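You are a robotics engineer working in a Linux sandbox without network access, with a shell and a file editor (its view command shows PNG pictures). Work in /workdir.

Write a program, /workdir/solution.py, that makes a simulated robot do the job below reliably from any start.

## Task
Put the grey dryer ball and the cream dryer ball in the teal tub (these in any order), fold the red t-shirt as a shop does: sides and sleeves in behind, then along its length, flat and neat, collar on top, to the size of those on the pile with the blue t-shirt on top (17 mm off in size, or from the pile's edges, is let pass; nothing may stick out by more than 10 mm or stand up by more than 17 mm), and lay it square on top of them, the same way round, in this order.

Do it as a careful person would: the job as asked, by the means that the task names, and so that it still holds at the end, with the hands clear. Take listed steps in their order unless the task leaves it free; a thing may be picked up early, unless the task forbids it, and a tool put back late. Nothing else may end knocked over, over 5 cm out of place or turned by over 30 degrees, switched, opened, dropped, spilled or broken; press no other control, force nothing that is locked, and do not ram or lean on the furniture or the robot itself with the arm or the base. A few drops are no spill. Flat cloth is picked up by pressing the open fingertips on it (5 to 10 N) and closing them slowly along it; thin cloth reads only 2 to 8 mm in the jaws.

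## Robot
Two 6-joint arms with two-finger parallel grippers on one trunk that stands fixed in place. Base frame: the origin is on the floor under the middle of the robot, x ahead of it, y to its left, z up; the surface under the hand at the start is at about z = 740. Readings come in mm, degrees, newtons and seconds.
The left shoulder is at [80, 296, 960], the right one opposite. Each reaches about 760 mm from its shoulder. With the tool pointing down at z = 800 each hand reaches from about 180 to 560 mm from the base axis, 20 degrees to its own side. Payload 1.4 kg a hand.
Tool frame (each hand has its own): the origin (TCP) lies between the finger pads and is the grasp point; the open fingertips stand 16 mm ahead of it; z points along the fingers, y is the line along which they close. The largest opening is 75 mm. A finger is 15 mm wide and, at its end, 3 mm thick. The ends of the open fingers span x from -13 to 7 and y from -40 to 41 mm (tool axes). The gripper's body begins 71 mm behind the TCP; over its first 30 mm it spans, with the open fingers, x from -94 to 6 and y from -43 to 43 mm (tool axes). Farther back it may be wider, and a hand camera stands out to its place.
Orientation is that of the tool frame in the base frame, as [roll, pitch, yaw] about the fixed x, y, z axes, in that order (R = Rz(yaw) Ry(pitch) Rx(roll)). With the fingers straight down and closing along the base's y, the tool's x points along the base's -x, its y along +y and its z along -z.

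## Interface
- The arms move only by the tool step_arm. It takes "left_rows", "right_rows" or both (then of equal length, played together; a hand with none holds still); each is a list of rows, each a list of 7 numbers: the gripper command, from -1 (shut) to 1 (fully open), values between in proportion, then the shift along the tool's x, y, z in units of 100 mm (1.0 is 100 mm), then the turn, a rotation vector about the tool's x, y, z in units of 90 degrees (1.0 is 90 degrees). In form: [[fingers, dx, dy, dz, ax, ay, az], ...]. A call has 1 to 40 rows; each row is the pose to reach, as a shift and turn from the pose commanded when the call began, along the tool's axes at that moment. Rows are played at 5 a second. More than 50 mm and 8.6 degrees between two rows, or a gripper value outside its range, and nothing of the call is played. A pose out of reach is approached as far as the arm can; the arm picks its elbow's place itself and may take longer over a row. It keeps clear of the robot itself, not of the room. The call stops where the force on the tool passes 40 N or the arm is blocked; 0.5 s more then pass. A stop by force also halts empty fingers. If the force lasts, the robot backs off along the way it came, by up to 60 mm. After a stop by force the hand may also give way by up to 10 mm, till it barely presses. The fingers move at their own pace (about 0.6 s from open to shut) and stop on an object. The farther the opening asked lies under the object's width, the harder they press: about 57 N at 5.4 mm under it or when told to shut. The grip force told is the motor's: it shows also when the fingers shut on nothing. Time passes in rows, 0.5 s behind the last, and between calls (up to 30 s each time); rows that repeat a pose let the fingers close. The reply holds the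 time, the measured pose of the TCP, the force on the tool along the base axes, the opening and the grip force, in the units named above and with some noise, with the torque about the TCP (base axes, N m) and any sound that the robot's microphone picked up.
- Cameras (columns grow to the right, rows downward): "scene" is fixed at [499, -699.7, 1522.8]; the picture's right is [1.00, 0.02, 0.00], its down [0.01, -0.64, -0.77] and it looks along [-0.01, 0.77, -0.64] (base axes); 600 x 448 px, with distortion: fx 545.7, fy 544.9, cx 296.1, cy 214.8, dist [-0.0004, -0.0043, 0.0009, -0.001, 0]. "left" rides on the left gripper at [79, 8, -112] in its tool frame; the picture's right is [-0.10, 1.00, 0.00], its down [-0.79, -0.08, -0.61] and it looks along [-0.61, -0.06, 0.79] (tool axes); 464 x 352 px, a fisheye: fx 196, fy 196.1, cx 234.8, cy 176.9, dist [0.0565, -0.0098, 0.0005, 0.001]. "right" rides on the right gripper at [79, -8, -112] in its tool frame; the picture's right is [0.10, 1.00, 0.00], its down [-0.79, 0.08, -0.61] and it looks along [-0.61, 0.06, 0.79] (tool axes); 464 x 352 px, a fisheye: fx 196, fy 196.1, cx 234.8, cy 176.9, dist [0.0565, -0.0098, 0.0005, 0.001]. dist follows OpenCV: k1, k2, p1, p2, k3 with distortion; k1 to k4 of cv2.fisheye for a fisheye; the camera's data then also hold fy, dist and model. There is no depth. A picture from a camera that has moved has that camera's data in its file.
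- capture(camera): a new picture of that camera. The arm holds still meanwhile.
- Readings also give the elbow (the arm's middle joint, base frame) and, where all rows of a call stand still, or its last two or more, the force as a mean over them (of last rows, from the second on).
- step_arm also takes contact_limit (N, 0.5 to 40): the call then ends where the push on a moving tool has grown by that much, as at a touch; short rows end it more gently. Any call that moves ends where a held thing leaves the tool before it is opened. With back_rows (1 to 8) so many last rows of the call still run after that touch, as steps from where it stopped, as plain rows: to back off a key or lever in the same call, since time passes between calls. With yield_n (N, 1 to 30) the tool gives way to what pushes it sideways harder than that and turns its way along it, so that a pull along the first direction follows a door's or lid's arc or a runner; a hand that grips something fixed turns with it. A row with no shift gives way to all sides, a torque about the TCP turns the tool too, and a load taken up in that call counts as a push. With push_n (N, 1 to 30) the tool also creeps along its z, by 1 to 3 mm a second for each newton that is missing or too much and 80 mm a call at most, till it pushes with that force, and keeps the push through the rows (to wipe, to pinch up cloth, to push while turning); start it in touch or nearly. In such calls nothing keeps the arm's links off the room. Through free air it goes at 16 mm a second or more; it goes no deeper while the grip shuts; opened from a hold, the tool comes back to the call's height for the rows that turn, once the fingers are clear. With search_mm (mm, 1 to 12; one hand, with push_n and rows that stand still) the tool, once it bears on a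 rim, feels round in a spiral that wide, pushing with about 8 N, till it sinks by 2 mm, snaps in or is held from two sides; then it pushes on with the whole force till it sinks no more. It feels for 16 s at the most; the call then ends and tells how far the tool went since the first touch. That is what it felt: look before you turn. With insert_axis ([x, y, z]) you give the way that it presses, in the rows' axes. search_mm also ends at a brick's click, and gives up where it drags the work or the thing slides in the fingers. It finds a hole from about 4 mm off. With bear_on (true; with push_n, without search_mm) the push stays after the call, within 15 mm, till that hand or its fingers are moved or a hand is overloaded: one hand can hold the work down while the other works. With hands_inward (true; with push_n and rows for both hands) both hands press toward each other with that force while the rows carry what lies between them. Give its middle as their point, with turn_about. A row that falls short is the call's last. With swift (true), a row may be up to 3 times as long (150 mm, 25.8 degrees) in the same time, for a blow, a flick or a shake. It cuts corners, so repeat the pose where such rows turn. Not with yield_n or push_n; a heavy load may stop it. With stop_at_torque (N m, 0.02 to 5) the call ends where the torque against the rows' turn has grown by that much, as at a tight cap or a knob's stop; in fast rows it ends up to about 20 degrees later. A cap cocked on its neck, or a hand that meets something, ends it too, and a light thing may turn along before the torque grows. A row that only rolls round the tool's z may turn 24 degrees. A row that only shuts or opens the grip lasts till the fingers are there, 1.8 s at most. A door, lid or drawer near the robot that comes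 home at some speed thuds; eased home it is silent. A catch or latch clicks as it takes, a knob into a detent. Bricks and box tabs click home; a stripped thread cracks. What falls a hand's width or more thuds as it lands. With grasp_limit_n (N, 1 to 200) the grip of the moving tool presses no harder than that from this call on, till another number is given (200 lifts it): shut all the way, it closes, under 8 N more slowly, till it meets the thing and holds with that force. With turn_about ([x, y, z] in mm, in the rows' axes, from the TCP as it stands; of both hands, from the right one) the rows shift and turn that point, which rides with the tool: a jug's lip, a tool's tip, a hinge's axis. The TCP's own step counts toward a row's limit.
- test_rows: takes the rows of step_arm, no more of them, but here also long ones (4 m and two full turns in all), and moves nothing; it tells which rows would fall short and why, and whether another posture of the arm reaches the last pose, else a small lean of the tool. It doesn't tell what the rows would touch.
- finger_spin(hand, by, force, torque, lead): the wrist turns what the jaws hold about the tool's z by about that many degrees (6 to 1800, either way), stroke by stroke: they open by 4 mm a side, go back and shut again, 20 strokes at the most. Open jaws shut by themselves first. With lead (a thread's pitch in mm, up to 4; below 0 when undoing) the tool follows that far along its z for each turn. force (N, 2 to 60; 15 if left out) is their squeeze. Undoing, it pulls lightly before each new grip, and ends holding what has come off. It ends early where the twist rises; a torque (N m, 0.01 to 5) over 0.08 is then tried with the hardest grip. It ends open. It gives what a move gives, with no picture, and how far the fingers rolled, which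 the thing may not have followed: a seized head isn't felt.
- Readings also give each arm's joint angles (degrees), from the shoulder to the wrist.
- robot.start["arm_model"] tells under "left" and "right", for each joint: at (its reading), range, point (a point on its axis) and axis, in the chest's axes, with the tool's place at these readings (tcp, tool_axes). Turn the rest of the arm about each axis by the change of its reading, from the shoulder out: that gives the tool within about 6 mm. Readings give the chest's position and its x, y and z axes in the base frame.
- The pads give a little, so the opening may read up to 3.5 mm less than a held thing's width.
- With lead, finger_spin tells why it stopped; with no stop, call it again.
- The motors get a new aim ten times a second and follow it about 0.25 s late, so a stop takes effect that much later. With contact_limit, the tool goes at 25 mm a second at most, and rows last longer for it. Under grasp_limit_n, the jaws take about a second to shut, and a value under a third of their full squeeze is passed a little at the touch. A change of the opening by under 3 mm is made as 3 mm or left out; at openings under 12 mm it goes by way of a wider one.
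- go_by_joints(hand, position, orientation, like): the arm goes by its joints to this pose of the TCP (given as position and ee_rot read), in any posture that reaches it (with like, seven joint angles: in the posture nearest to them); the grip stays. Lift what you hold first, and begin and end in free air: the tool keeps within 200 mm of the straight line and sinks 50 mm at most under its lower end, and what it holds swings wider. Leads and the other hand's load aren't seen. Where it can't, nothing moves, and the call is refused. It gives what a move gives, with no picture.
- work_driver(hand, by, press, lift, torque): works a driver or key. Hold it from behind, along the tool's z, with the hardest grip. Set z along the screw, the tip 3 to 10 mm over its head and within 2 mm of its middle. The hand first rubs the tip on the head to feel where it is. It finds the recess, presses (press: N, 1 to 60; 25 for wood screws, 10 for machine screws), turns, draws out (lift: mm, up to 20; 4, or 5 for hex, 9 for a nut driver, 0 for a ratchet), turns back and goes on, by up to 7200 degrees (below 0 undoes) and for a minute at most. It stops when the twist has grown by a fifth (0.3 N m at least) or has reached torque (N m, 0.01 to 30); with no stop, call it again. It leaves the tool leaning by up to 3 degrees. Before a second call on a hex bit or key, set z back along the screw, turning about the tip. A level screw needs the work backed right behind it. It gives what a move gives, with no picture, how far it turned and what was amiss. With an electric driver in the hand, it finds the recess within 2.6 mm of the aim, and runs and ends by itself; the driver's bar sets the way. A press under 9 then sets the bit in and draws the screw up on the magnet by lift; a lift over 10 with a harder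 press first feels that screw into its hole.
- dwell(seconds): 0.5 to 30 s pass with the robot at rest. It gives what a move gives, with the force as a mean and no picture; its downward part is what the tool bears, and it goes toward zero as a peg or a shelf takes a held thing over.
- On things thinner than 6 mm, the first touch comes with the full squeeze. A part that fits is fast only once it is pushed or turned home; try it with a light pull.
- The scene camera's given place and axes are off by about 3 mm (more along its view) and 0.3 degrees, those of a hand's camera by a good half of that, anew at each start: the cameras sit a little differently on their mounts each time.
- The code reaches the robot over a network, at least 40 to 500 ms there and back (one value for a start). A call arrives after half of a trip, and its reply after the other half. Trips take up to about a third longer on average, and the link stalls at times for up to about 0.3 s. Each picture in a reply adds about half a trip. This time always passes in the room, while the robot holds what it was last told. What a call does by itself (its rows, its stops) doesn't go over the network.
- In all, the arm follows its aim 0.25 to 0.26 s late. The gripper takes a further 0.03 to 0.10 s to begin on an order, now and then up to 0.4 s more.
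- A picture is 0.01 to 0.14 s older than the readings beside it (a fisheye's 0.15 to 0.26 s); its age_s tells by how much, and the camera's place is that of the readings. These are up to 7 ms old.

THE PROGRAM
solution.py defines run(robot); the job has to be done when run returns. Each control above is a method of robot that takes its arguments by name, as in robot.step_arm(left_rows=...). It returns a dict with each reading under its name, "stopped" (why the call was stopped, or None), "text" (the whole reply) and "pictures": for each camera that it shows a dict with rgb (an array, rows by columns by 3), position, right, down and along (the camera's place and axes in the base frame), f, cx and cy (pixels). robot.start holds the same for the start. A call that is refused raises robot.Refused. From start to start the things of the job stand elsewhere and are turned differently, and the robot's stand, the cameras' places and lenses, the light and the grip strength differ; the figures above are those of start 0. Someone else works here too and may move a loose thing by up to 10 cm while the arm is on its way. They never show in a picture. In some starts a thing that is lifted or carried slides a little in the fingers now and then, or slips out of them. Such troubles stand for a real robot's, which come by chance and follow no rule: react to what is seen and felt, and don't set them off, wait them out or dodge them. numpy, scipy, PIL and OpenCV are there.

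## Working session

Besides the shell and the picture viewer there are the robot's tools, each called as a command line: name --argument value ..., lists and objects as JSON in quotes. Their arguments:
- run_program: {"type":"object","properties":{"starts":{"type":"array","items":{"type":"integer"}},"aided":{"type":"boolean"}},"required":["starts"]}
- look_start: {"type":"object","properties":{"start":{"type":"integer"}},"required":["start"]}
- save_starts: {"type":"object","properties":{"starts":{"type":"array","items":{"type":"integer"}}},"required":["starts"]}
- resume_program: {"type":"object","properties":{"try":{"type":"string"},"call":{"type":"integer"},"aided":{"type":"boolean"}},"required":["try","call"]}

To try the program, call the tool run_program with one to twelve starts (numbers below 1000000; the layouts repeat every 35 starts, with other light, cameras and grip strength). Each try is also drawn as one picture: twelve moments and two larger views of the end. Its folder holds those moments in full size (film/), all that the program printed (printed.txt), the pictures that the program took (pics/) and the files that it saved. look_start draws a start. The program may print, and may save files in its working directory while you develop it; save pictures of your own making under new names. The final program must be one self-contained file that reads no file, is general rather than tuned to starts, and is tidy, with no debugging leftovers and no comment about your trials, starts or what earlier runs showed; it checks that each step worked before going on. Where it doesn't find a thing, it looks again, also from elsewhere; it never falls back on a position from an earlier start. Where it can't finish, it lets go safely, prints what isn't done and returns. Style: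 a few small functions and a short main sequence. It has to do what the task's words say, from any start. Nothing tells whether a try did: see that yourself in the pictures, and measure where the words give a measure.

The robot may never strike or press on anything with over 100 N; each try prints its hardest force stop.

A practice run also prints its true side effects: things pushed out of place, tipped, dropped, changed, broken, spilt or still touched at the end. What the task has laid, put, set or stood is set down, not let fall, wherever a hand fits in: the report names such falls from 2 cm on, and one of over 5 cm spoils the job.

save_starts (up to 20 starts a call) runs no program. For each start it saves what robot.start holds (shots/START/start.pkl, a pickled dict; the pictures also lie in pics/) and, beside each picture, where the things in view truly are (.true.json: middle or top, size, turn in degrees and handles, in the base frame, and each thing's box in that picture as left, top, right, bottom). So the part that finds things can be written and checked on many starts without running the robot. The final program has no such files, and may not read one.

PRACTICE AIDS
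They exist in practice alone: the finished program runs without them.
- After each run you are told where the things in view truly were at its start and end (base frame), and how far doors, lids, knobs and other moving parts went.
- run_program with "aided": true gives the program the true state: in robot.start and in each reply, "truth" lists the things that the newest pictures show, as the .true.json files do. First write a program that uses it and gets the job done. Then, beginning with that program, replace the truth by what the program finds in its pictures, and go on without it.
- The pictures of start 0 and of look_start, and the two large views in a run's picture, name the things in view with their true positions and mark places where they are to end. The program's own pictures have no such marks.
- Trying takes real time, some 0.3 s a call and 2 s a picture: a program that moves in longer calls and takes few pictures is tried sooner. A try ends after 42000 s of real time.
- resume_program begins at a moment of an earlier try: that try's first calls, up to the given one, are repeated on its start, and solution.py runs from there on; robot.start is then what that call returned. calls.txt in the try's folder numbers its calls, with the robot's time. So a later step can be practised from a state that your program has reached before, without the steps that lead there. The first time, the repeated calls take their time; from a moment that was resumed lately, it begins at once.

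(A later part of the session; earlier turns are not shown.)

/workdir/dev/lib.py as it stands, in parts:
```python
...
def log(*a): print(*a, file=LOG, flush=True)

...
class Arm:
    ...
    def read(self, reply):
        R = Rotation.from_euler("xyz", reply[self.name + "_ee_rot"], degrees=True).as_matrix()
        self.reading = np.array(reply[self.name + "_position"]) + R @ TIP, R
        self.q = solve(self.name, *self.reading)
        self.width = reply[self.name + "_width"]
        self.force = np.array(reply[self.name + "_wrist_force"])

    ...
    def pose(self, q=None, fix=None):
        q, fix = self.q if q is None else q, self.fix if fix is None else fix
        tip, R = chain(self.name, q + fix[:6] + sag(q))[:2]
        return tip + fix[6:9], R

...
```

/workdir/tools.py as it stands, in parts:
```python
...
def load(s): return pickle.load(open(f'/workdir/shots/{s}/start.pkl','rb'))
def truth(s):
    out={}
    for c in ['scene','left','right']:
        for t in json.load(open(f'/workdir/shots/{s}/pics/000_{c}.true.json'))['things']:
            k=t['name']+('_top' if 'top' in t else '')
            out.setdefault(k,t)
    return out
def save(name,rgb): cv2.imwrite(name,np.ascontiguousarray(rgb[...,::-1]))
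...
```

View /workdir/v/all0.png

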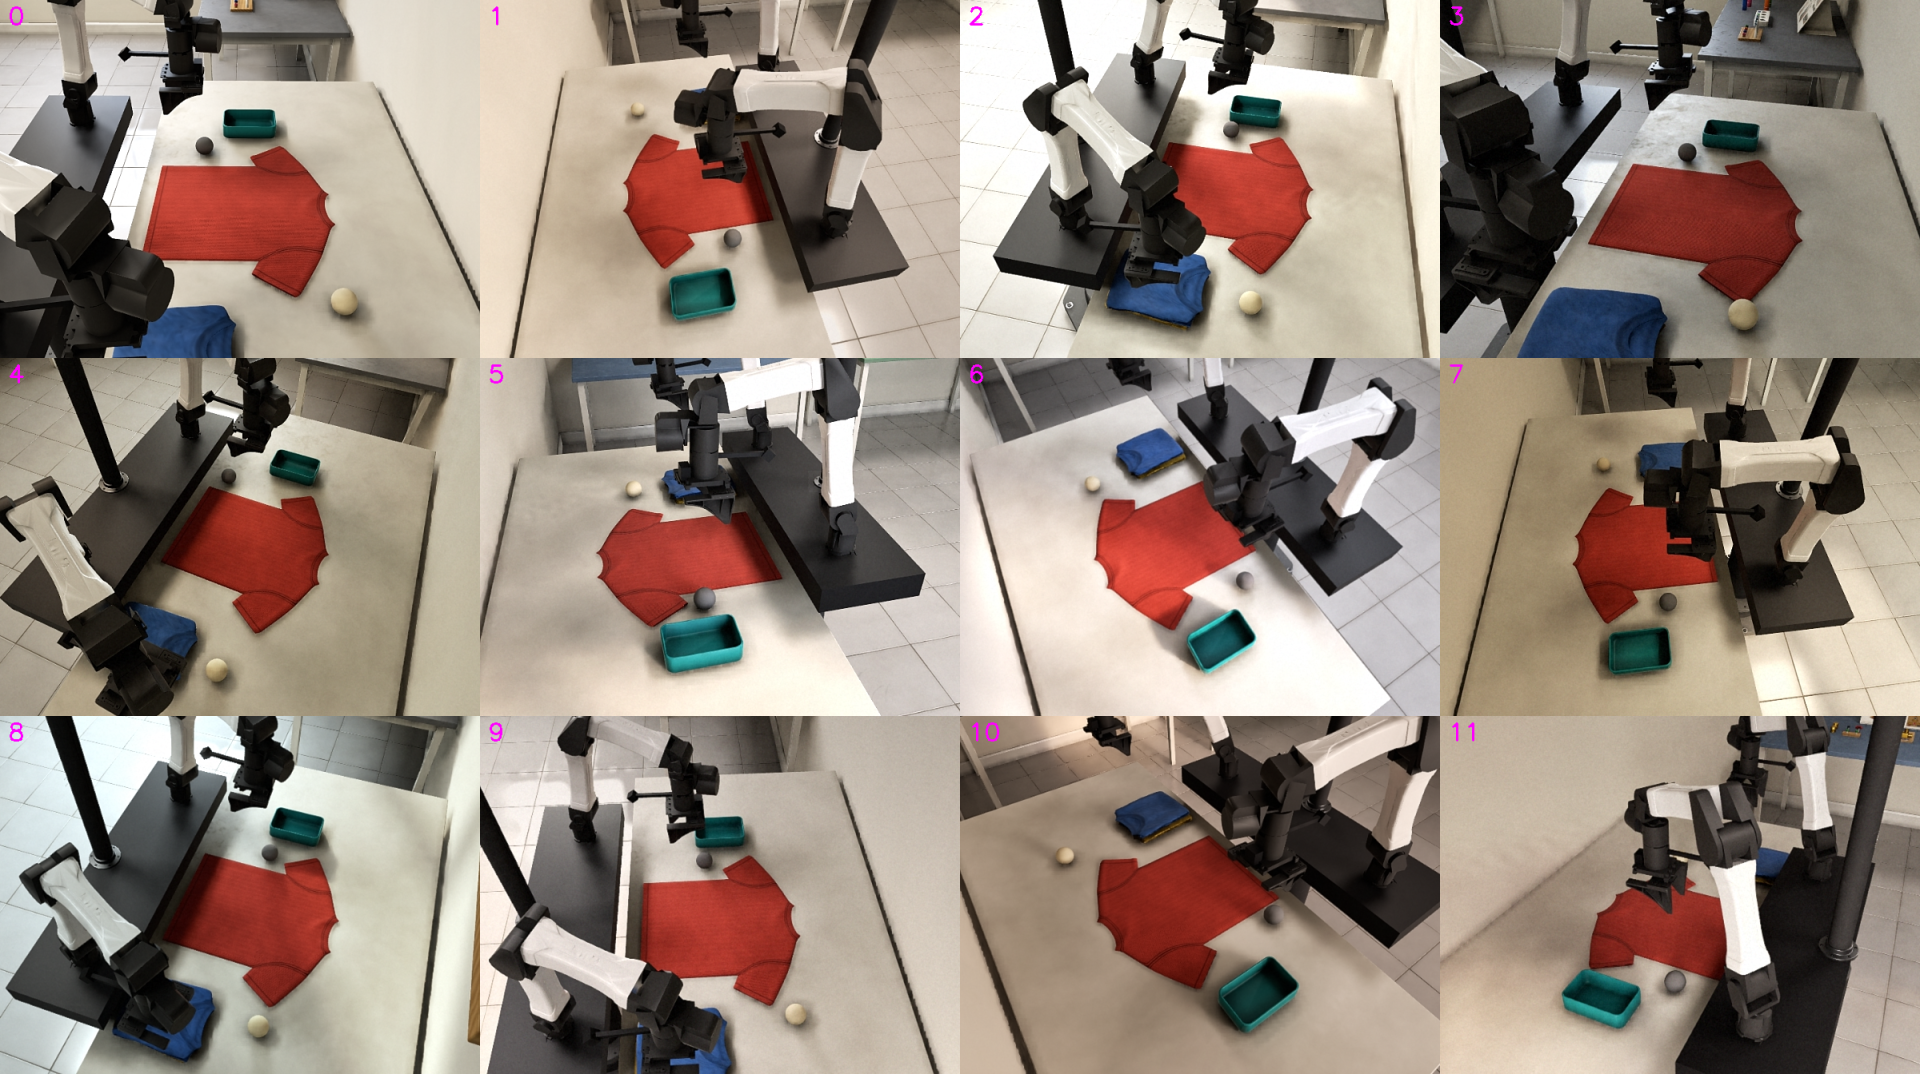

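```bash
mkdir -p /workdir/src && cd /workdir/src && cat > a_geo.py <<'E'
import cv2
import numpy as np
from scipy.optimize import least_squares
from scipy.spatial import cKDTree
from scipy.spatial.transform import Rotation

SIDE = {"left": 1, "right": -1}
HAND = {1: "left", -1: "right"}
TABLE = 740.0
UP = np.array([0.0, 0.0, 1.0])
TIP = np.array([-3.0, 0.0, 16.0])        # middle of the fingertips in the tool frame
WRIST = np.array([44.0, 0.0, 166.3])     # the TCP seen from the wrist, in tool axes
BALL = 25.5                              # radius of a dryer ball


class Trouble(Exception):
    """A step cannot be finished."""


# ---------------------------------------------------------------- geometry

def turn(axis, degrees):
    c, s = np.cos(np.radians(degrees)), np.sin(np.radians(degrees))
    return np.array({"x": [[1, 0, 0], [0, c, -s], [0, s, c]],
                     "y": [[c, 0, s], [0, 1, 0], [-s, 0, c]],
                     "z": [[c, -s, 0], [s, c, 0], [0, 0, 1]]}[axis])


def rotvec(v):
    return Rotation.from_rotvec(v, degrees=True).as_matrix()


def angles(R):
    return Rotation.from_matrix(R).as_rotvec(degrees=True)


def unit(v):
    return v / (np.linalg.norm(v, axis=-1, keepdims=True) + 1e-9)


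def heading(degrees):
    return turn("z", degrees)[:, 0]


def point(xy, z):
    xy = np.asarray(xy, float)[..., :2]
    return np.concatenate([xy, np.full(xy.shape[:-1] + (1,), z)], -1)


def place(frame, uw, z=TABLE):
    """Base coordinates of points given along and across a frame (x, y, yaw) on the table."""
    return point(np.asarray(uw, float) @ turn("z", frame[2])[:2, :2].T + frame[:2], z)


def local(frame, xy):
    return (np.asarray(xy, float)[..., :2] - frame[:2]) @ turn("z", frame[2])[:2, :2]


def shifted(frame, u=0.0, w=0.0, yaw=0.0):
    return np.array([*place(frame, [u, w])[:2], frame[2] + yaw])


def attitude(yaw=0.0, lean=0.0, toward=None):
    """Fingers down with the camera behind as seen along yaw, then leant to point toward a bearing."""
    toward = yaw if toward is None else toward
    return turn("z", toward) @ turn("y", -lean) @ turn("z", yaw - toward) @ np.diag([-1.0, 1.0, -1.0])


def bearing(hand, p):
    return np.degrees(np.arctan2(p[1] - 300 * SIDE[hand], p[0] - 60))


def radius(hand, p):
    return np.hypot(p[0] - 60, p[1] - 300 * SIDE[hand])


def chain(hand, q):
    """Fingertip place and attitude at these joint angles, and a point on and the direction of each joint's axis."""
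    base = np.array([60.0, 300 * SIDE[hand], 960.0])
    R1 = turn("z", q[0])
    R2 = R1 @ turn("y", q[1])
    R3 = R2 @ turn("y", q[2] - 90)
    R4 = R3 @ turn("y", q[3])
    R = R4 @ turn("z", q[4]) @ turn("y", 90) @ turn("z", q[5])
    shoulder = base + R1 @ [20, 0, 0]
    elbow = shoulder + R2 @ [0, 0, 264]
    fore = elbow + R3 @ [245, 0, 60]
    wrist = fore + R4 @ [74, 0, 0]
    return (wrist + R @ (WRIST + TIP), R, np.array([base, shoulder, elbow, fore, wrist, wrist]),
            np.array([UP, R1[:, 1], R1[:, 1], R1[:, 1], R4[:, 2], R[:, 2]]))


def solve(hand, tip, R):
    """The joint angles for a fingertip pose."""
    d = np.asarray(tip, float) - R @ (WRIST + TIP) - [60, 300 * SIDE[hand], 960]
    pan = np.degrees(np.arctan2(d[1], d[0]))
    M = turn("z", -pan) @ R
    dip = np.arctan2(-M[2, 2], M[0, 2])
    a, b = np.hypot(d[0], d[1]) - 20 - 74 * np.cos(dip), d[2] + 74 * np.sin(dip)
    bend = np.arccos(np.clip((a * a + b * b - 264 ** 2 - 252.24 ** 2) / (2 * 264 * 252.24), -1, 1))
    lift = np.degrees(np.arctan2(a, b) - np.arctan2(252.24 * np.sin(bend), 264 + 252.24 * np.cos(bend)))
    elbow = np.degrees(bend) + 13.76
    back = np.array([-np.sin(dip), 0, -np.cos(dip)])
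    return np.array([pan, lift, elbow, np.degrees(dip) - lift - elbow + 90, np.degrees(np.arcsin(M[1, 2])),
                     np.degrees(np.arctan2(-M[:, 1] @ back, M[:, 0] @ back))])


def within(q, spare=0):
    return bool(40 + spare < q[2] < 172 - spare and max(abs(q[3]), abs(q[4]), abs(q[5]) - 30) < 85 - spare)


def reaching(hand, p, yaw=None, toward=None, least=0, spare=6):
    """The most upright attitude with which a hand reaches a point."""
    for lean in range(least, 62, 2):
        R = attitude(bearing(hand, p) if yaw is None else yaw, lean, toward)
        if within(solve(hand, p, R), spare):
            break
    return R


def between(a, b, t):
    return a[0] + (b[0] - a[0]) * t, a[1] @ rotvec(angles(a[1].T @ b[1]) * t)


def glide(start, tip=None, R=None, opening=None, step=40.0):
    """Even steps (fingertip place, attitude, opening) from one state of a hand to another."""
    end = (start[0] if tip is None else np.asarray(tip, float), start[1] if R is None else R,
           start[2] if opening is None else opening)
    way, turning = np.linalg.norm(end[0] - start[0]), np.linalg.norm(angles(start[1].T @ end[1]))
    n = int(max(way / step, turning / 7.5, (way + 0.28 * turning) / 47)) + 1
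    return [(*between(start, end, t), start[2] + (end[2] - start[2]) * t) for t in np.arange(1, n + 1) / n]

E
cat > b_see.py <<'E'

# ---------------------------------------------------------------- pictures

def project(picture, points):
    x, y, z = np.moveaxis((np.asarray(points, float) - picture["position"]) @ picture["axes"].T, -1, 0)
    k = picture["dist"]
    if picture["model"] == "fisheye":
        r = np.hypot(x, y) + 1e-9
        t = np.arctan2(r, z)
        s = t * (1 + t * t * (k[0] + t * t * (k[1] + t * t * (k[2] + t * t * k[3])))) / r
        u, v = x * s, y * s
    else:
        x, y = x / z, y / z
        r2 = x * x + y * y
        s = 1 + r2 * (k[0] + r2 * (k[1] + r2 * k[4]))
        u = x * s + 2 * k[2] * x * y + k[3] * (r2 + 2 * x * x)
        v = y * s + 2 * k[3] * x * y + k[2] * (r2 + 2 * y * y)
    return np.stack([picture["cx"] + picture["f"] * u, picture["cy"] + picture["fy"] * v], -1)


def sample(picture, points):
    """The colours at a two-dimensional array of points; black outside the picture."""
    return cv2.remap(picture["rgb"], project(picture, points).astype(np.float32), None, cv2.INTER_LINEAR)


def lattice(centre, reach, step, z):
    ticks = np.arange(-reach, reach + step / 2, step)
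    return point(np.stack(np.meshgrid(centre[0] + ticks, centre[1] + ticks, indexing="ij"), -1), z)


def develop(raw):
    """A picture with its colours scaled so that the bare table is white."""
    picture = dict(raw, position=np.array(raw["position"], float),
                   axes=np.array([raw["right"], raw["down"], raw["along"]], float),
                   rgb=cv2.GaussianBlur(raw["rgb"].astype(np.float32), (0, 0), 0.6))
    seen = sample(picture, lattice((520, 0), 600, 12, TABLE)[25:75]).reshape(-1, 3)
    pale = seen[(seen.min(1) > 0.5 * seen.max(1)) & (seen.max(1) > 50) & (seen.max(1) < 250)]
    white = np.median(pale[pale.sum(1) >= np.percentile(pale.sum(1), 30)], 0) if len(pale) > 20 else np.full(3, 170)
    picture["rgb"] /= white.astype(np.float32)
    return picture


def tint(rgb, name):
    """Above zero where the colour is the named one."""
    r, g, b = np.moveaxis(rgb, -1, 0)

    def over(x, y):
        return (x - y) / (x + y + 0.06)

    if name == "red":
        return np.minimum(over(r, g) - 0.27, 0.45 - over(g, b))
    if name == "blue":
        return np.minimum(over(b, r) - 0.25, over(b, g) - 0.11)
    if name == "teal":
        return np.minimum(over(g, r) - 0.25, 0.11 - over(b, g))
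    if name == "yellow":
        return np.minimum(over(g, b) - 0.3, 0.3 - over(r, g))
    if name == "cream":
        return np.minimum.reduce([over(r, b) - 0.045, 0.3 - over(g, b), 0.14 - over(r, g), over(g, b) - 0.02, g - 0.2])
    return np.minimum.reduce([0.14 - abs(over(r, g)), 0.14 - abs(over(g, b)), 0.75 - g, g - 0.04])


def border(picture, colour, centre, reach, z):
    """Points (x, y) and outward normals on the visible border of a coloured thing that lies at height z."""
    step = max(1.0, reach / 220)
    grid = lattice(centre, reach, step, z)
    rgb = sample(picture, grid)
    mask = (tint(rgb, colour) > 0).astype(np.uint8)
    loops = [c for c in cv2.findContours(mask, cv2.RETR_EXTERNAL, cv2.CHAIN_APPROX_NONE)[0]
             if cv2.contourArea(c) * step ** 2 > 600]
    if not loops:
        return np.zeros((0, 4))
    cells = np.vstack(loops)[:, 0, ::-1]
    filled = cv2.GaussianBlur(cv2.drawContours(mask * 0, loops, -1, 1, -1).astype(np.float32), (0, 0), 2.5 / step)
    normals = -unit(np.stack(np.gradient(filled), -1)[tuple(cells.T)])
    beyond = np.round(cells + normals * 6 / step).astype(int)
    clear = ((beyond >= 0) & (beyond < len(grid))).all(1)
    clear[clear] = rgb[tuple(beyond[clear].T)].max(1) > 0.27
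    return np.hstack([grid[tuple(cells.T)][:, :2] + normals * step / 2, normals])[clear]


def rim(polygon):
    """Points and outward normals along a clockwise polygon."""
    sides = [(a, b, int(np.linalg.norm(b - a) / 2) + 1) for a, b in zip(polygon, np.roll(polygon, -1, 0))]
    return np.array([[*(a + (b - a) * (i + 0.5) / n), *unit(np.array([a[1] - b[1], b[0] - a[0]]))]
                     for a, b, n in sides for i in range(n)])


def pair(edge, model, frame, gate):
    """Which border points lie near the model's rim, and the rim points that they belong to."""
    seen = np.hstack([local(frame, edge), local([0, 0, frame[2]], edge[:, 2:]) * gate * 0.7])
    distance, nearest = cKDTree(model * [1, 1, gate * 0.7, gate * 0.7]).query(seen)
    return distance < gate, model[nearest[distance < gate]]


def fit(edge, polygon, frame, gates=(60, 40, 25, 14, 8), stiff=0.01):
    """The frame at which a polygon lies best on a border, and how many of its millimetres are then borne out."""
    model, frame = rim(polygon), np.array(frame, float)
    for gate in gates:
        near, partners = pair(edge, model, frame, gate)
        if near.sum() < 15:
            return frame, 0
        start = frame

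        def misfit(f):
            gaps = ((local(f, edge[near]) - partners[:, :2]) * partners[:, 2:]).sum(1)
            return np.r_[gaps, (f - start) * [0.3, 0.3, 0.3 + stiff * len(gaps)]]

        frame = least_squares(misfit, frame, loss="soft_l1", f_scale=gate / 6, max_nfev=6).x
    return frame, 2 * len(np.unique(partners, axis=0))


def roundness(picture, colour, centres, margin):
    """How well a ball of this colour at each of the centres explains the picture."""
    along = unit(centres - picture["position"])
    across = unit(np.cross(along, [1.0, 0.01, 0.0]))
    phase = np.radians(np.arange(0, 360, 18))[:, None]
    ring = np.cos(phase) * across[:, None] + np.sin(phase) * np.cross(along, across)[:, None]
    distance = np.linalg.norm(centres - picture["position"], axis=1)[:, None, None]
    ring *= BALL / np.sqrt(1 - (BALL / distance) ** 2)
    core, inner, outer = (sample(picture, centres[:, None] + ring * k) for k in (0.4, 1 - margin, 1 + margin))

    def marks(rgb):
        logs = np.log(rgb + 0.04)
        mean = logs.mean(-1, keepdims=True)
        return np.concatenate([logs - mean, mean * (0.25 if colour == "grey" else 0.06)], -1)

    contrast = np.minimum(np.linalg.norm(marks(inner) - marks(outer), axis=-1) / 0.12, 1.5)
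    filled = (tint(core, colour) > 0).mean(1) * (tint(inner, colour) > 0).mean(1)
    framed = (outer.max(-1) > 0.05) & (tint(outer, colour) < np.minimum(tint(inner, colour), 0.03) + 0.03 * (colour == "grey"))
    return filled * (np.sqrt(contrast) * (0.5 + 0.5 * framed) * (outer.max(-1) > 0.05)).mean(1)


def find_ball(picture, colour, centre, reach, z=TABLE + BALL):
    for reach, step, margin in ((reach, 7, 0.25), (8, 2, 0.14), (2, 0.5, 0.08)):
        centres = lattice(centre, reach, step, z).reshape(-1, 3)
        centres = centres[(centres[:, 0] > 150) & (centres[:, 0] < 800)]
        score = roundness(picture, colour, centres, margin)
        centre = centres[score.argmax()]
        if step == 2: best = score.max()
    return centre, best
E
cd /workdir && cat > tmp/t1.py <<'E'
import sys,time; sys.path.insert(0,'/workdir')
import tools
exec(open('/workdir/src/a_geo.py').read()); exec(open('/workdir/src/b_see.py').read())
np.set_printoptions(precision=1,suppress=True,linewidth=200)
HALF = np.array([[0, 0], [0, 166.5], [263.5, 166.5], [249.5, 205], [338, 262], [348.5, 252.5], [375.4, 209],[399.5, 165.5], [437, 73.6], [443, 63], [451.5, 54], [440.5, 34], [436, 9], [436, 0]])
OUTLINE = np.vstack([HALF, HALF[-2:0:-1] * [1, -1]])
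for k in range(35):
    S=tools.load(k); T=tools.truth(k); p=develop(S['pictures']['scene']); t=time.time()
    e=border(p,'red',(480,0),480,743)
    f0=np.array([np.percentile(e[:,0],99)-450,np.mean(np.percentile(e[:,1],[1,99])),0])
    f,n=fit(e,OUTLINE,f0); oc=np.array(T['red t-shirt']['own_corners']); tf=oc[:2,:2].mean(0)
    out=f'{k} shirt {f-[*tf,0]} {n}'
    for c in ('grey','cream'):
        tr=np.array(T[c+' dryer ball']['centre'])
        for cam in ('scene','left' if c=='grey' else 'right'):
            b,s=find_ball(develop(S['pictures'][cam]),c,(480,0),600)
            out+=f' | {c} {cam[0]} {np.linalg.norm((b-tr)[:2]):.0f} {s:.2f}'
    print(out,round(time.time()-t,1))
E
python tmp/t1.py
```

```text
0 shirt [-0.5 14.2  0.1] 1414 | grey s 17 1.07 | grey l 8 1.03 | cream s 9 0.89 | cream r 437 0.06 0.9
1 shirt [ 3.   8.7 -0.1] 1046 | grey s 387 0.80 | grey l 4 1.05 | cream s 35 0.49 | cream r 861 0.51 0.8
2 shirt [ 2.5  8.8 -0. ] 1058 | grey s 11 0.87 | grey l 102 0.73 | cream s 6 0.83 | cream r 317 0.55 0.8
3 shirt [-8.4 -1.1  0.2] 1438 | grey s 7 1.13 | grey l 12 1.02 | cream s 7 1.08 | cream r 31 0.11 0.9
4 shirt [-7.2 -2.9  0.2] 1282 | grey s 6 0.91 | grey l 340 0.68 | cream s 6 0.81 | cream r 34 0.53 0.9
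5 shirt [ 2.6  7.3 -0.3] 1214 | grey s 626 0.91 | grey l 12 0.78 | cream s 360 0.67 | cream r 35 0.81 0.8
6 shirt [-4.   0.2 -0.1] 1208 | grey s 253 0.83 | grey l 14 0.91 | cream s 2 0.67 | cream r 428 0.43 0.9
7 shirt [ 2.9 -3.2 -0. ] 1064 | grey s 512 0.84 | grey l 26 1.18 | cream s 6 0.92 | cream r 48 1.04 0.9
8 shirt [-10.   -7.3   0.2] 1142 | grey s 339 0.73 | grey l 56 0.69 | cream s 11 0.86 | cream r 336 0.57 0.8
9 shirt [-12.6  -3.6   0.3] 1274 | grey s 382 0.70 | grey l 14 0.86 | cream s 9 0.72 | cream r 430 0.54 0.9
10 shirt [-2.7  7.2 -0.1] 1358 | grey s 18 0.72 | grey l 278 0.64 | cream s 432 0.44 | cream r 438 0.47 0.8
11 shirt [-11.    6.3   0.3] 796 | grey s 717 0.92 | grey l 6 0.92 | cream s 333 0.15 | cream r 326 0.52 0.9
12 shirt [-11.7  -3.1  -0.4] 1484 | grey s 10 1.03 | grey l 22 0.91 | cream s 9 0.85 | cream r 69 0.58 0.8
13 shirt [-1.5  5.3  0.1] 1174 | grey s 5 0.97 | grey l 3 0.98 | cream s 5 0.80 | cream r 416 0.54 0.7
14 shirt [ 5.1  2.1 -0.4] 1352 | grey s 6 0.92 | grey l 15 1.04 | cream s 10 0.76 | cream r 951 0.26 0.7
15 shirt [-7.1 -4.8  0. ] 1386 | grey s 7 0.97 | grey l 10 1.09 | cream s 9 0.74 | cream r 33 0.43 0.7
16 shirt [-6.9  3.6  0.3] 1118 | grey s 372 0.94 | grey l 6 1.08 | cream s 1 1.00 | cream r 312 0.56 0.7
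17 shirt [-1.3 -3.9  0.1] 1438 | grey s 501 0.70 | grey l 20 0.79 | cream s 530 0.39 | cream r 887 0.37 0.7
18 shirt [-3.3 15.4 -0.1] 1442 | grey s 654 0.87 | grey l 855 0.58 | cream s 24 0.89 | cream r 177 0.56 0.7
19 shirt [-4.7  8.6 -0.5] 1096 | grey s 441 0.80 | grey l 204 0.66 | cream s 386 0.40 | cream r 365 0.22 0.7
20 shirt [-2.9  0.2  0.1] 1030 | grey s 252 0.84 | grey l 255 0.69 | cream s 12 0.59 | cream r 233 0.29 1.0
21 shirt [-2.2 -2.  -0.1] 1332 | grey s 258 0.80 | grey l 174 0.68 | cream s 167 0.42 | cream r 525 0.53 0.7
22 shirt [ 2.   3.9 -0.4] 1464 | grey s 6 0.84 | grey l 6 0.81 | cream s 5 0.95 | cream r 35 0.83 0.9
23 shirt [ 3.9  1.3 -0. ] 1150 | grey s 7 1.00 | grey l 4 1.01 | cream s 10 0.48 | cream r 318 0.53 0.9
24 shirt [-4.6  2.8  0.1] 898 | grey s 489 0.89 | grey l 33 0.88 | cream s 2 0.88 | cream r 320 0.57 0.8
25 shirt [ 2.2  2.9 -0.4] 1280 | grey s 198 0.69 | grey l 285 0.57 | cream s 268 0.71 | cream r 335 0.60 0.8
26 shirt [ 0.1 -3.7 -0.4] 1286 | grey s 6 0.96 | grey l 15 1.00 | cream s 6 0.63 | cream r 218 0.56 0.7
27 shirt [-2.2  2.9  0.3] 1478 | grey s 2 1.07 | grey l 168 0.66 | cream s 5 0.64 | cream r 634 0.47 0.8
28 shirt [ -5.3 -13.6  -0. ] 1410 | grey s 18 0.94 | grey l 11 1.04 | cream s 11 0.90 | cream r 26 0.62 0.8
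29 shirt [-4.5  3.2 -0.3] 1170 | grey s 39 0.67 | grey l 446 0.68 | cream s 6 0.68 | cream r 352 0.50 0.8
30 shirt [ 4.4  4.8 -0. ] 1278 | grey s 12 0.89 | grey l 12 1.07 | cream s 9 0.19 | cream r 392 0.06 0.8
31 shirt [-4.8 -2.7 -0.1] 1480 | grey s 345 0.98 | grey l 481 0.74 | cream s 649 0.28 | cream r 49 0.43 0.7
32 shirt [ 4.5  2.9 -0.2] 1464 | grey s 7 0.98 | grey l 11 0.98 | cream s 10 0.90 | cream r 43 0.77 0.8
33 shirt [-4.5  1.  -0.5] 1470 | grey s 32 0.67 | grey l 187 0.65 | cream s 23 0.27 | cream r 23 0.66 0.8
34 shirt [-0.9  1.8 -0.5] 1446 | grey s 428 0.92 | grey l 11 1.04 | cream s 2 0.88 | cream r 380 0.46 0.7
```

```bash
cd /workdir && cat > tmp/t2.py <<'E'
import sys,time,json; sys.path.insert(0,'/workdir')
import tools
exec(open('/workdir/src/a_geo.py').read()); exec(open('/workdir/src/b_see.py').read())
np.set_printoptions(precision=2,suppress=True,linewidth=200)
rows=[[] for _ in range(8)]
def crop(p,uv,r=24):
    im=cv2.getRectSubPix(p['rgb'],(2*r,2*r),tuple(map(float,uv)))
    return cv2.resize(np.clip(im*190,0,255).astype(np.uint8),(80,80),interpolation=cv2.INTER_CUBIC)
for k in range(0,24):
    S=tools.load(k); T=tools.truth(k); i=0
    for c in ('grey','cream'):
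        tr=np.array(T[c+' dryer ball']['centre'])
        for cam in ('scene','left' if c=='grey' else 'right'):
            p=develop(S['pictures'][cam]); b,s=find_ball(p,c,(480,0),600)
            rows[i].append(crop(p,project(p,tr))); rows[i+1].append(crop(p,project(p,b))); i+=2
tools.save('/workdir/v/a.png',np.vstack([np.hstack(r) for r in rows]))
E
python tmp/t2.py
```

```text
(no output)
```

View /workdir/v/a.png

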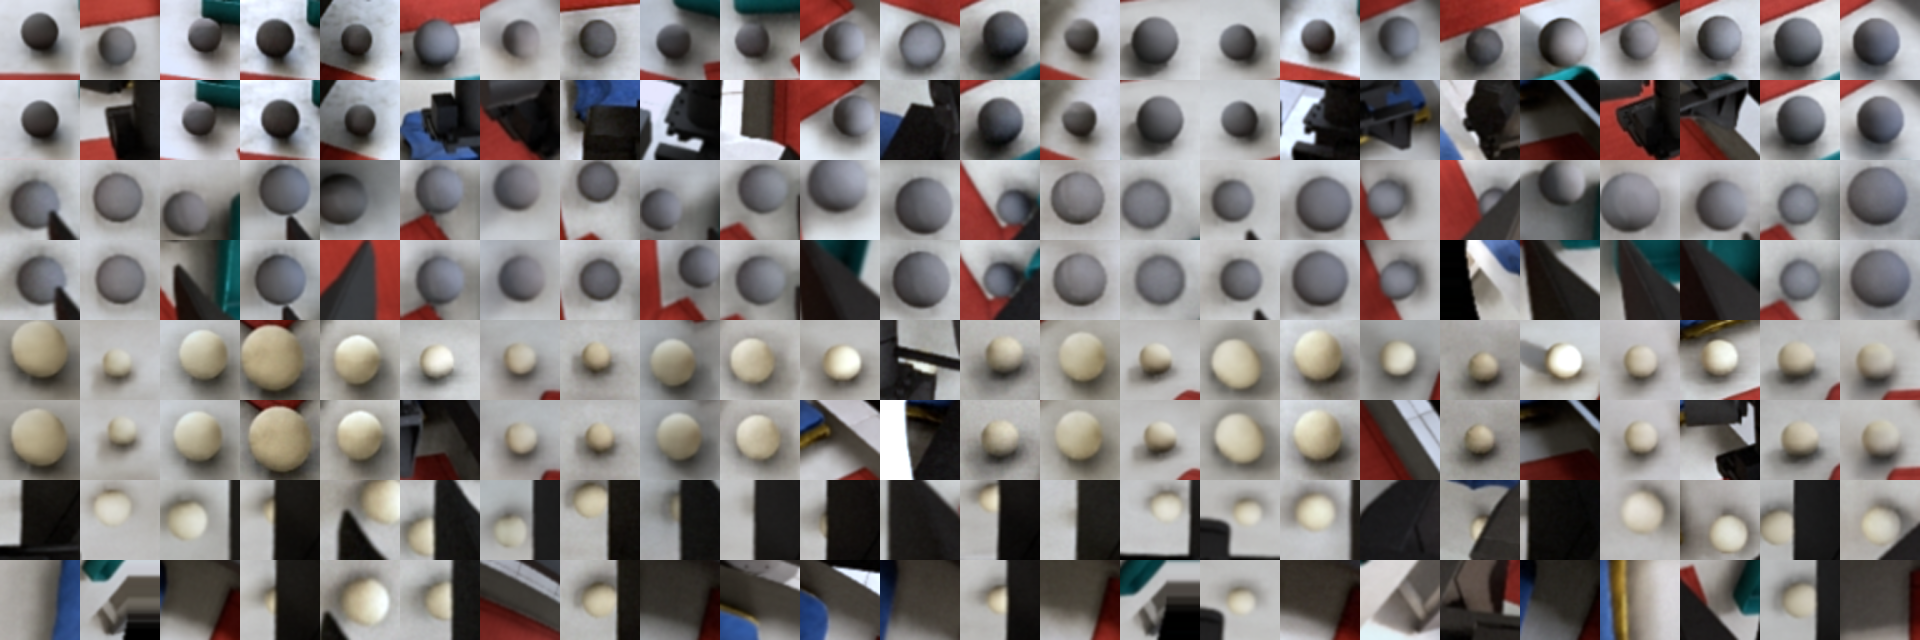

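```bash
cd /workdir && python - <<'E'
s=open('src/b_see.py').read()
i=s.index('def roundness')
s=s[:i]+'''def roundness(picture, colour, centres, margin):
    """From 0 to 1: how well a ball of this colour at each of the centres explains the picture."""
    along = centres - picture["position"]
    across = unit(np.cross(along, [1.0, 0.01, 0.0]))
    size = BALL / np.sqrt(1 - BALL ** 2 / (along ** 2).sum(1))[:, None, None]
    phase = np.radians(np.arange(0, 360, 15))[:, None]

    def ring(scale, ahead=0.0):
        spokes = np.cos(phase + ahead) * across[:, None] + np.sin(phase + ahead) * np.cross(unit(along), across)[:, None]
        return sample(picture, centres[:, None] + spokes * size * scale)

    def contrast(a, b):
        ratio = np.log((a + 0.06) / (b + 0.06))
        return ((ratio - 0.7 * ratio.mean(-1, keepdims=True)) ** 2).sum(-1)

    radial, sideways = contrast(ring(1 - margin), ring(1 + margin)), contrast(ring(1, -margin), ring(1, margin))
    filled = (tint(np.hstack([ring(0.35), ring(0.7)]), colour) > 0).mean(1)
    return np.sqrt(filled) * ((radial - sideways) / (radial + sideways + 0.003)).mean(1)


def find_ball(picture, colour, centre, reach, z=TABLE + BALL):
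    """The centre of the ball of this colour within reach of a place, or None."""
    for reach, step, margin in ((reach, 5, 0.22), (6, 1.5, 0.14), (1.5, 0.5, 0.1)):
        grid = lattice(centre, reach, step, z)
        likely = cv2.blur((tint(sample(picture, grid), colour) > 0).astype(np.float32), (5, 5)) > 0
        centres = grid[likely & (abs(grid[..., 0] - 480) < 340)][:30000]
        if not len(centres):
            return None, 0
        score = roundness(picture, colour, centres, margin)
        centre = centres[score.argmax()]
        if step == 1.5: best = score.max()
    return centre, best
'''
s=s.replace("np.minimum.reduce([over(r, b) - 0.045, 0.3 - over(g, b), 0.14 - over(r, g), over(g, b) - 0.02, g - 0.2])","np.minimum.reduce([over(r, b) - 0.025, 0.3 - over(g, b), 0.14 - over(r, g), over(g, b) - 0.012, g - 0.45])")
s=s.replace("0.75 - g, g - 0.04]","0.85 - g, g - 0.13, 0.05 - over(g, b)]")
open('src/b_see.py','w').write(s)
E
python tmp/t1.py; python tmp/t2.py
```

```text
0 shirt [-0.5 14.2  0.1] 1414 | grey s 16 0.89 | grey l 6 0.75 | cream s 13 0.80 | cream r 371 0.14 0.7
1 shirt [ 3.   8.7 -0.1] 1046 | grey s 11 0.88 | grey l 4 0.93 | cream s 8 0.47 | cream r 32 0.52 0.8
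2 shirt [ 2.5  8.8 -0. ] 1058 | grey s 11 0.80 | grey l 23 0.80 | cream s 8 0.68 | cream r 16 0.66 0.6
3 shirt [-8.4 -1.1  0.2] 1438 | grey s 6 0.87 | grey l 11 0.92 | cream s 7 0.87 | cream r 281 0.27 0.7
4 shirt [-7.2 -2.9  0.2] 1282 | grey s 7 0.84 | grey l 20 0.81 | cream s 3 0.69 | cream r 35 0.65 0.7
5 shirt [ 2.6  7.3 -0.3] 1214 | grey s 11 0.79 | grey l 12 0.76 | cream s 5 0.54 | cream r 36 0.55 0.6
6 shirt [-4.   0.2 -0.1] 1208 | grey s 2 0.66 | grey l 15 0.82 | cream s 4 0.73 | cream r 31 0.57 0.8
7 shirt [ 2.9 -3.2 -0. ] 1064 | grey s 3 0.92 | grey l 26 0.95 | cream s 15 0.66 | cream r 50 0.80 0.7Traceback (most recent call last):
  File "/workdir/tmp/t1.py", line 17, in <module>
    out+=f' | {c} {cam[0]} {np.linalg.norm((b-tr)[:2]):.0f} {s:.2f}'
                                            ~^~~
TypeError: unsupported operand type(s) for -: 'NoneType' and 'float'
bash:  2877 Segmentation fault         python tmp/t2.py
```

View /workdir/v/a.png

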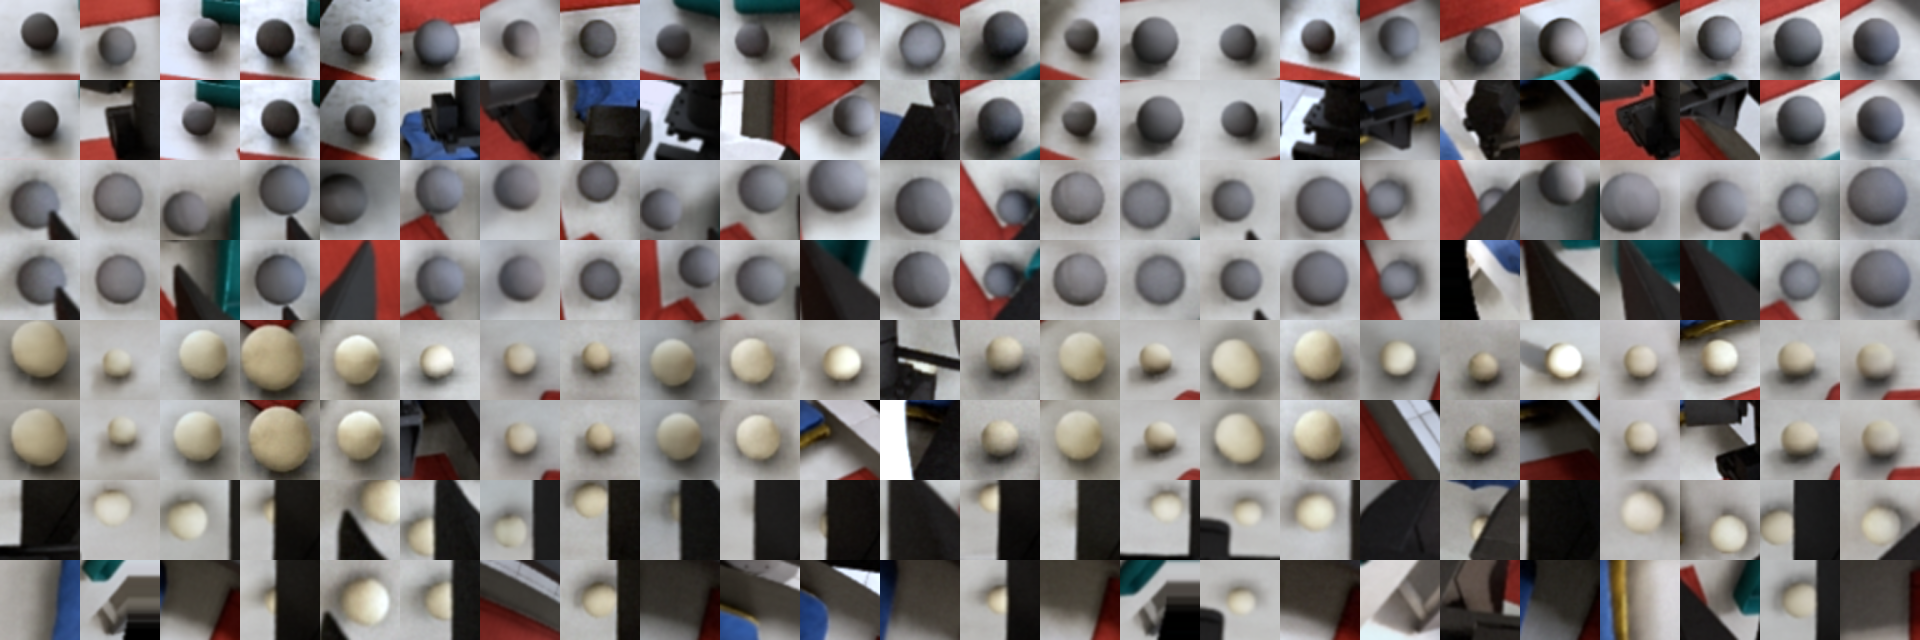

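```bash
cd /workdir && sed -i 's/return None, 0/return centre * 0, 0/; s/    for reach, step, margin in/    centre = point(centre, z)\n    for reach, step, margin in/' src/b_see.py && python tmp/t1.py | cut -d'|' -f2-; python tmp/t2.py
```

```text
 grey s 16 0.89 | grey l 6 0.75 | cream s 13 0.80 | cream r 371 0.14 0.7
 grey s 11 0.88 | grey l 4 0.93 | cream s 8 0.47 | cream r 32 0.52 0.8
 grey s 11 0.80 | grey l 23 0.80 | cream s 8 0.68 | cream r 16 0.66 0.7
 grey s 6 0.87 | grey l 11 0.92 | cream s 7 0.87 | cream r 281 0.27 0.7
 grey s 7 0.84 | grey l 20 0.81 | cream s 3 0.69 | cream r 35 0.65 0.7
 grey s 11 0.79 | grey l 12 0.76 | cream s 5 0.54 | cream r 36 0.55 0.6
 grey s 2 0.66 | grey l 15 0.82 | cream s 4 0.73 | cream r 31 0.57 0.8
 grey s 3 0.92 | grey l 26 0.95 | cream s 15 0.66 | cream r 50 0.80 0.7
 grey s 12 0.83 | grey l 27 0.75 | cream s 9 0.76 | cream r 582 0.00 0.7
 grey s 12 0.73 | grey l 14 0.83 | cream s 10 0.82 | cream r 675 0.00 0.6
 grey s 122 0.56 | grey l 14 0.74 | cream s 7 0.74 | cream r 455 0.22 0.6
 grey s 19 0.75 | grey l 6 0.89 | cream s 776 0.20 | cream r 597 0.08 0.9
 grey s 10 0.72 | grey l 30 0.70 | cream s 14 0.65 | cream r 76 0.52 0.6
 grey s 5 0.82 | grey l 3 0.88 | cream s 5 0.73 | cream r 482 0.28 0.8
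 grey s 7 0.88 | grey l 15 0.94 | cream s 25 0.39 | cream r 43 0.48 0.6
 grey s 7 0.88 | grey l 10 0.93 | cream s 6 0.86 | cream r 31 0.54 0.7
 grey s 7 0.88 | grey l 5 0.93 | cream s 7 0.74 | cream r 18 0.72 0.6
 grey s 645 0.49 | grey l 16 0.75 | cream s 6 0.84 | cream r 886 0.27 0.7
 grey s 14 0.82 | grey l 396 0.44 | cream s 19 0.69 | cream r 294 0.23 0.6
 grey s 422 0.44 | grey l 21 0.62 | cream s 617 0.00 | cream r 344 0.20 0.5
 grey s 4 0.72 | grey l 8 0.73 | cream s 2 0.70 | cream r 12 0.72 0.5
 grey s 0 0.72 | grey l 6 0.79 | cream s 7 0.64 | cream r 495 0.00 0.6
 grey s 6 0.87 | grey l 6 0.81 | cream s 7 0.55 | cream r 35 0.70 0.6
 grey s 8 0.90 | grey l 4 0.91 | cream s 7 0.49 | cream r 13 0.75 0.5
 grey s 4 0.80 | grey l 33 0.74 | cream s 4 0.83 | cream r 16 0.71 0.6
 grey s 8 0.61 | grey l 15 0.73 | cream s 609 0.00 | cream r 362 0.28 0.5
 grey s 6 0.89 | grey l 16 0.93 | cream s 22 0.39 | cream r 470 0.00 0.6
 grey s 3 0.91 | grey l 402 0.48 | cream s 5 0.83 | cream r 12 0.67 0.8
 grey s 17 0.88 | grey l 11 0.93 | cream s 10 0.67 | cream r 33 0.50 0.6
 grey s 3 0.69 | grey l 3 0.72 | cream s 3 0.78 | cream r 677 0.24 0.6
 grey s 11 0.85 | grey l 11 0.91 | cream s 8 0.63 | cream r 719 0.00 0.7
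 grey s 4 0.56 | grey l 456 0.00 | cream s 7 0.69 | cream r 47 0.32 0.9
 grey s 7 0.89 | grey l 13 0.86 | cream s 5 0.59 | cream r 43 0.72 0.8
 grey s 3 0.75 | grey l 28 0.76 | cream s 11 0.56 | cream r 30 0.51 0.7
 grey s 3 0.87 | grey l 10 0.93 | cream s 6 0.55 | cream r 746 0.42 0.6
```

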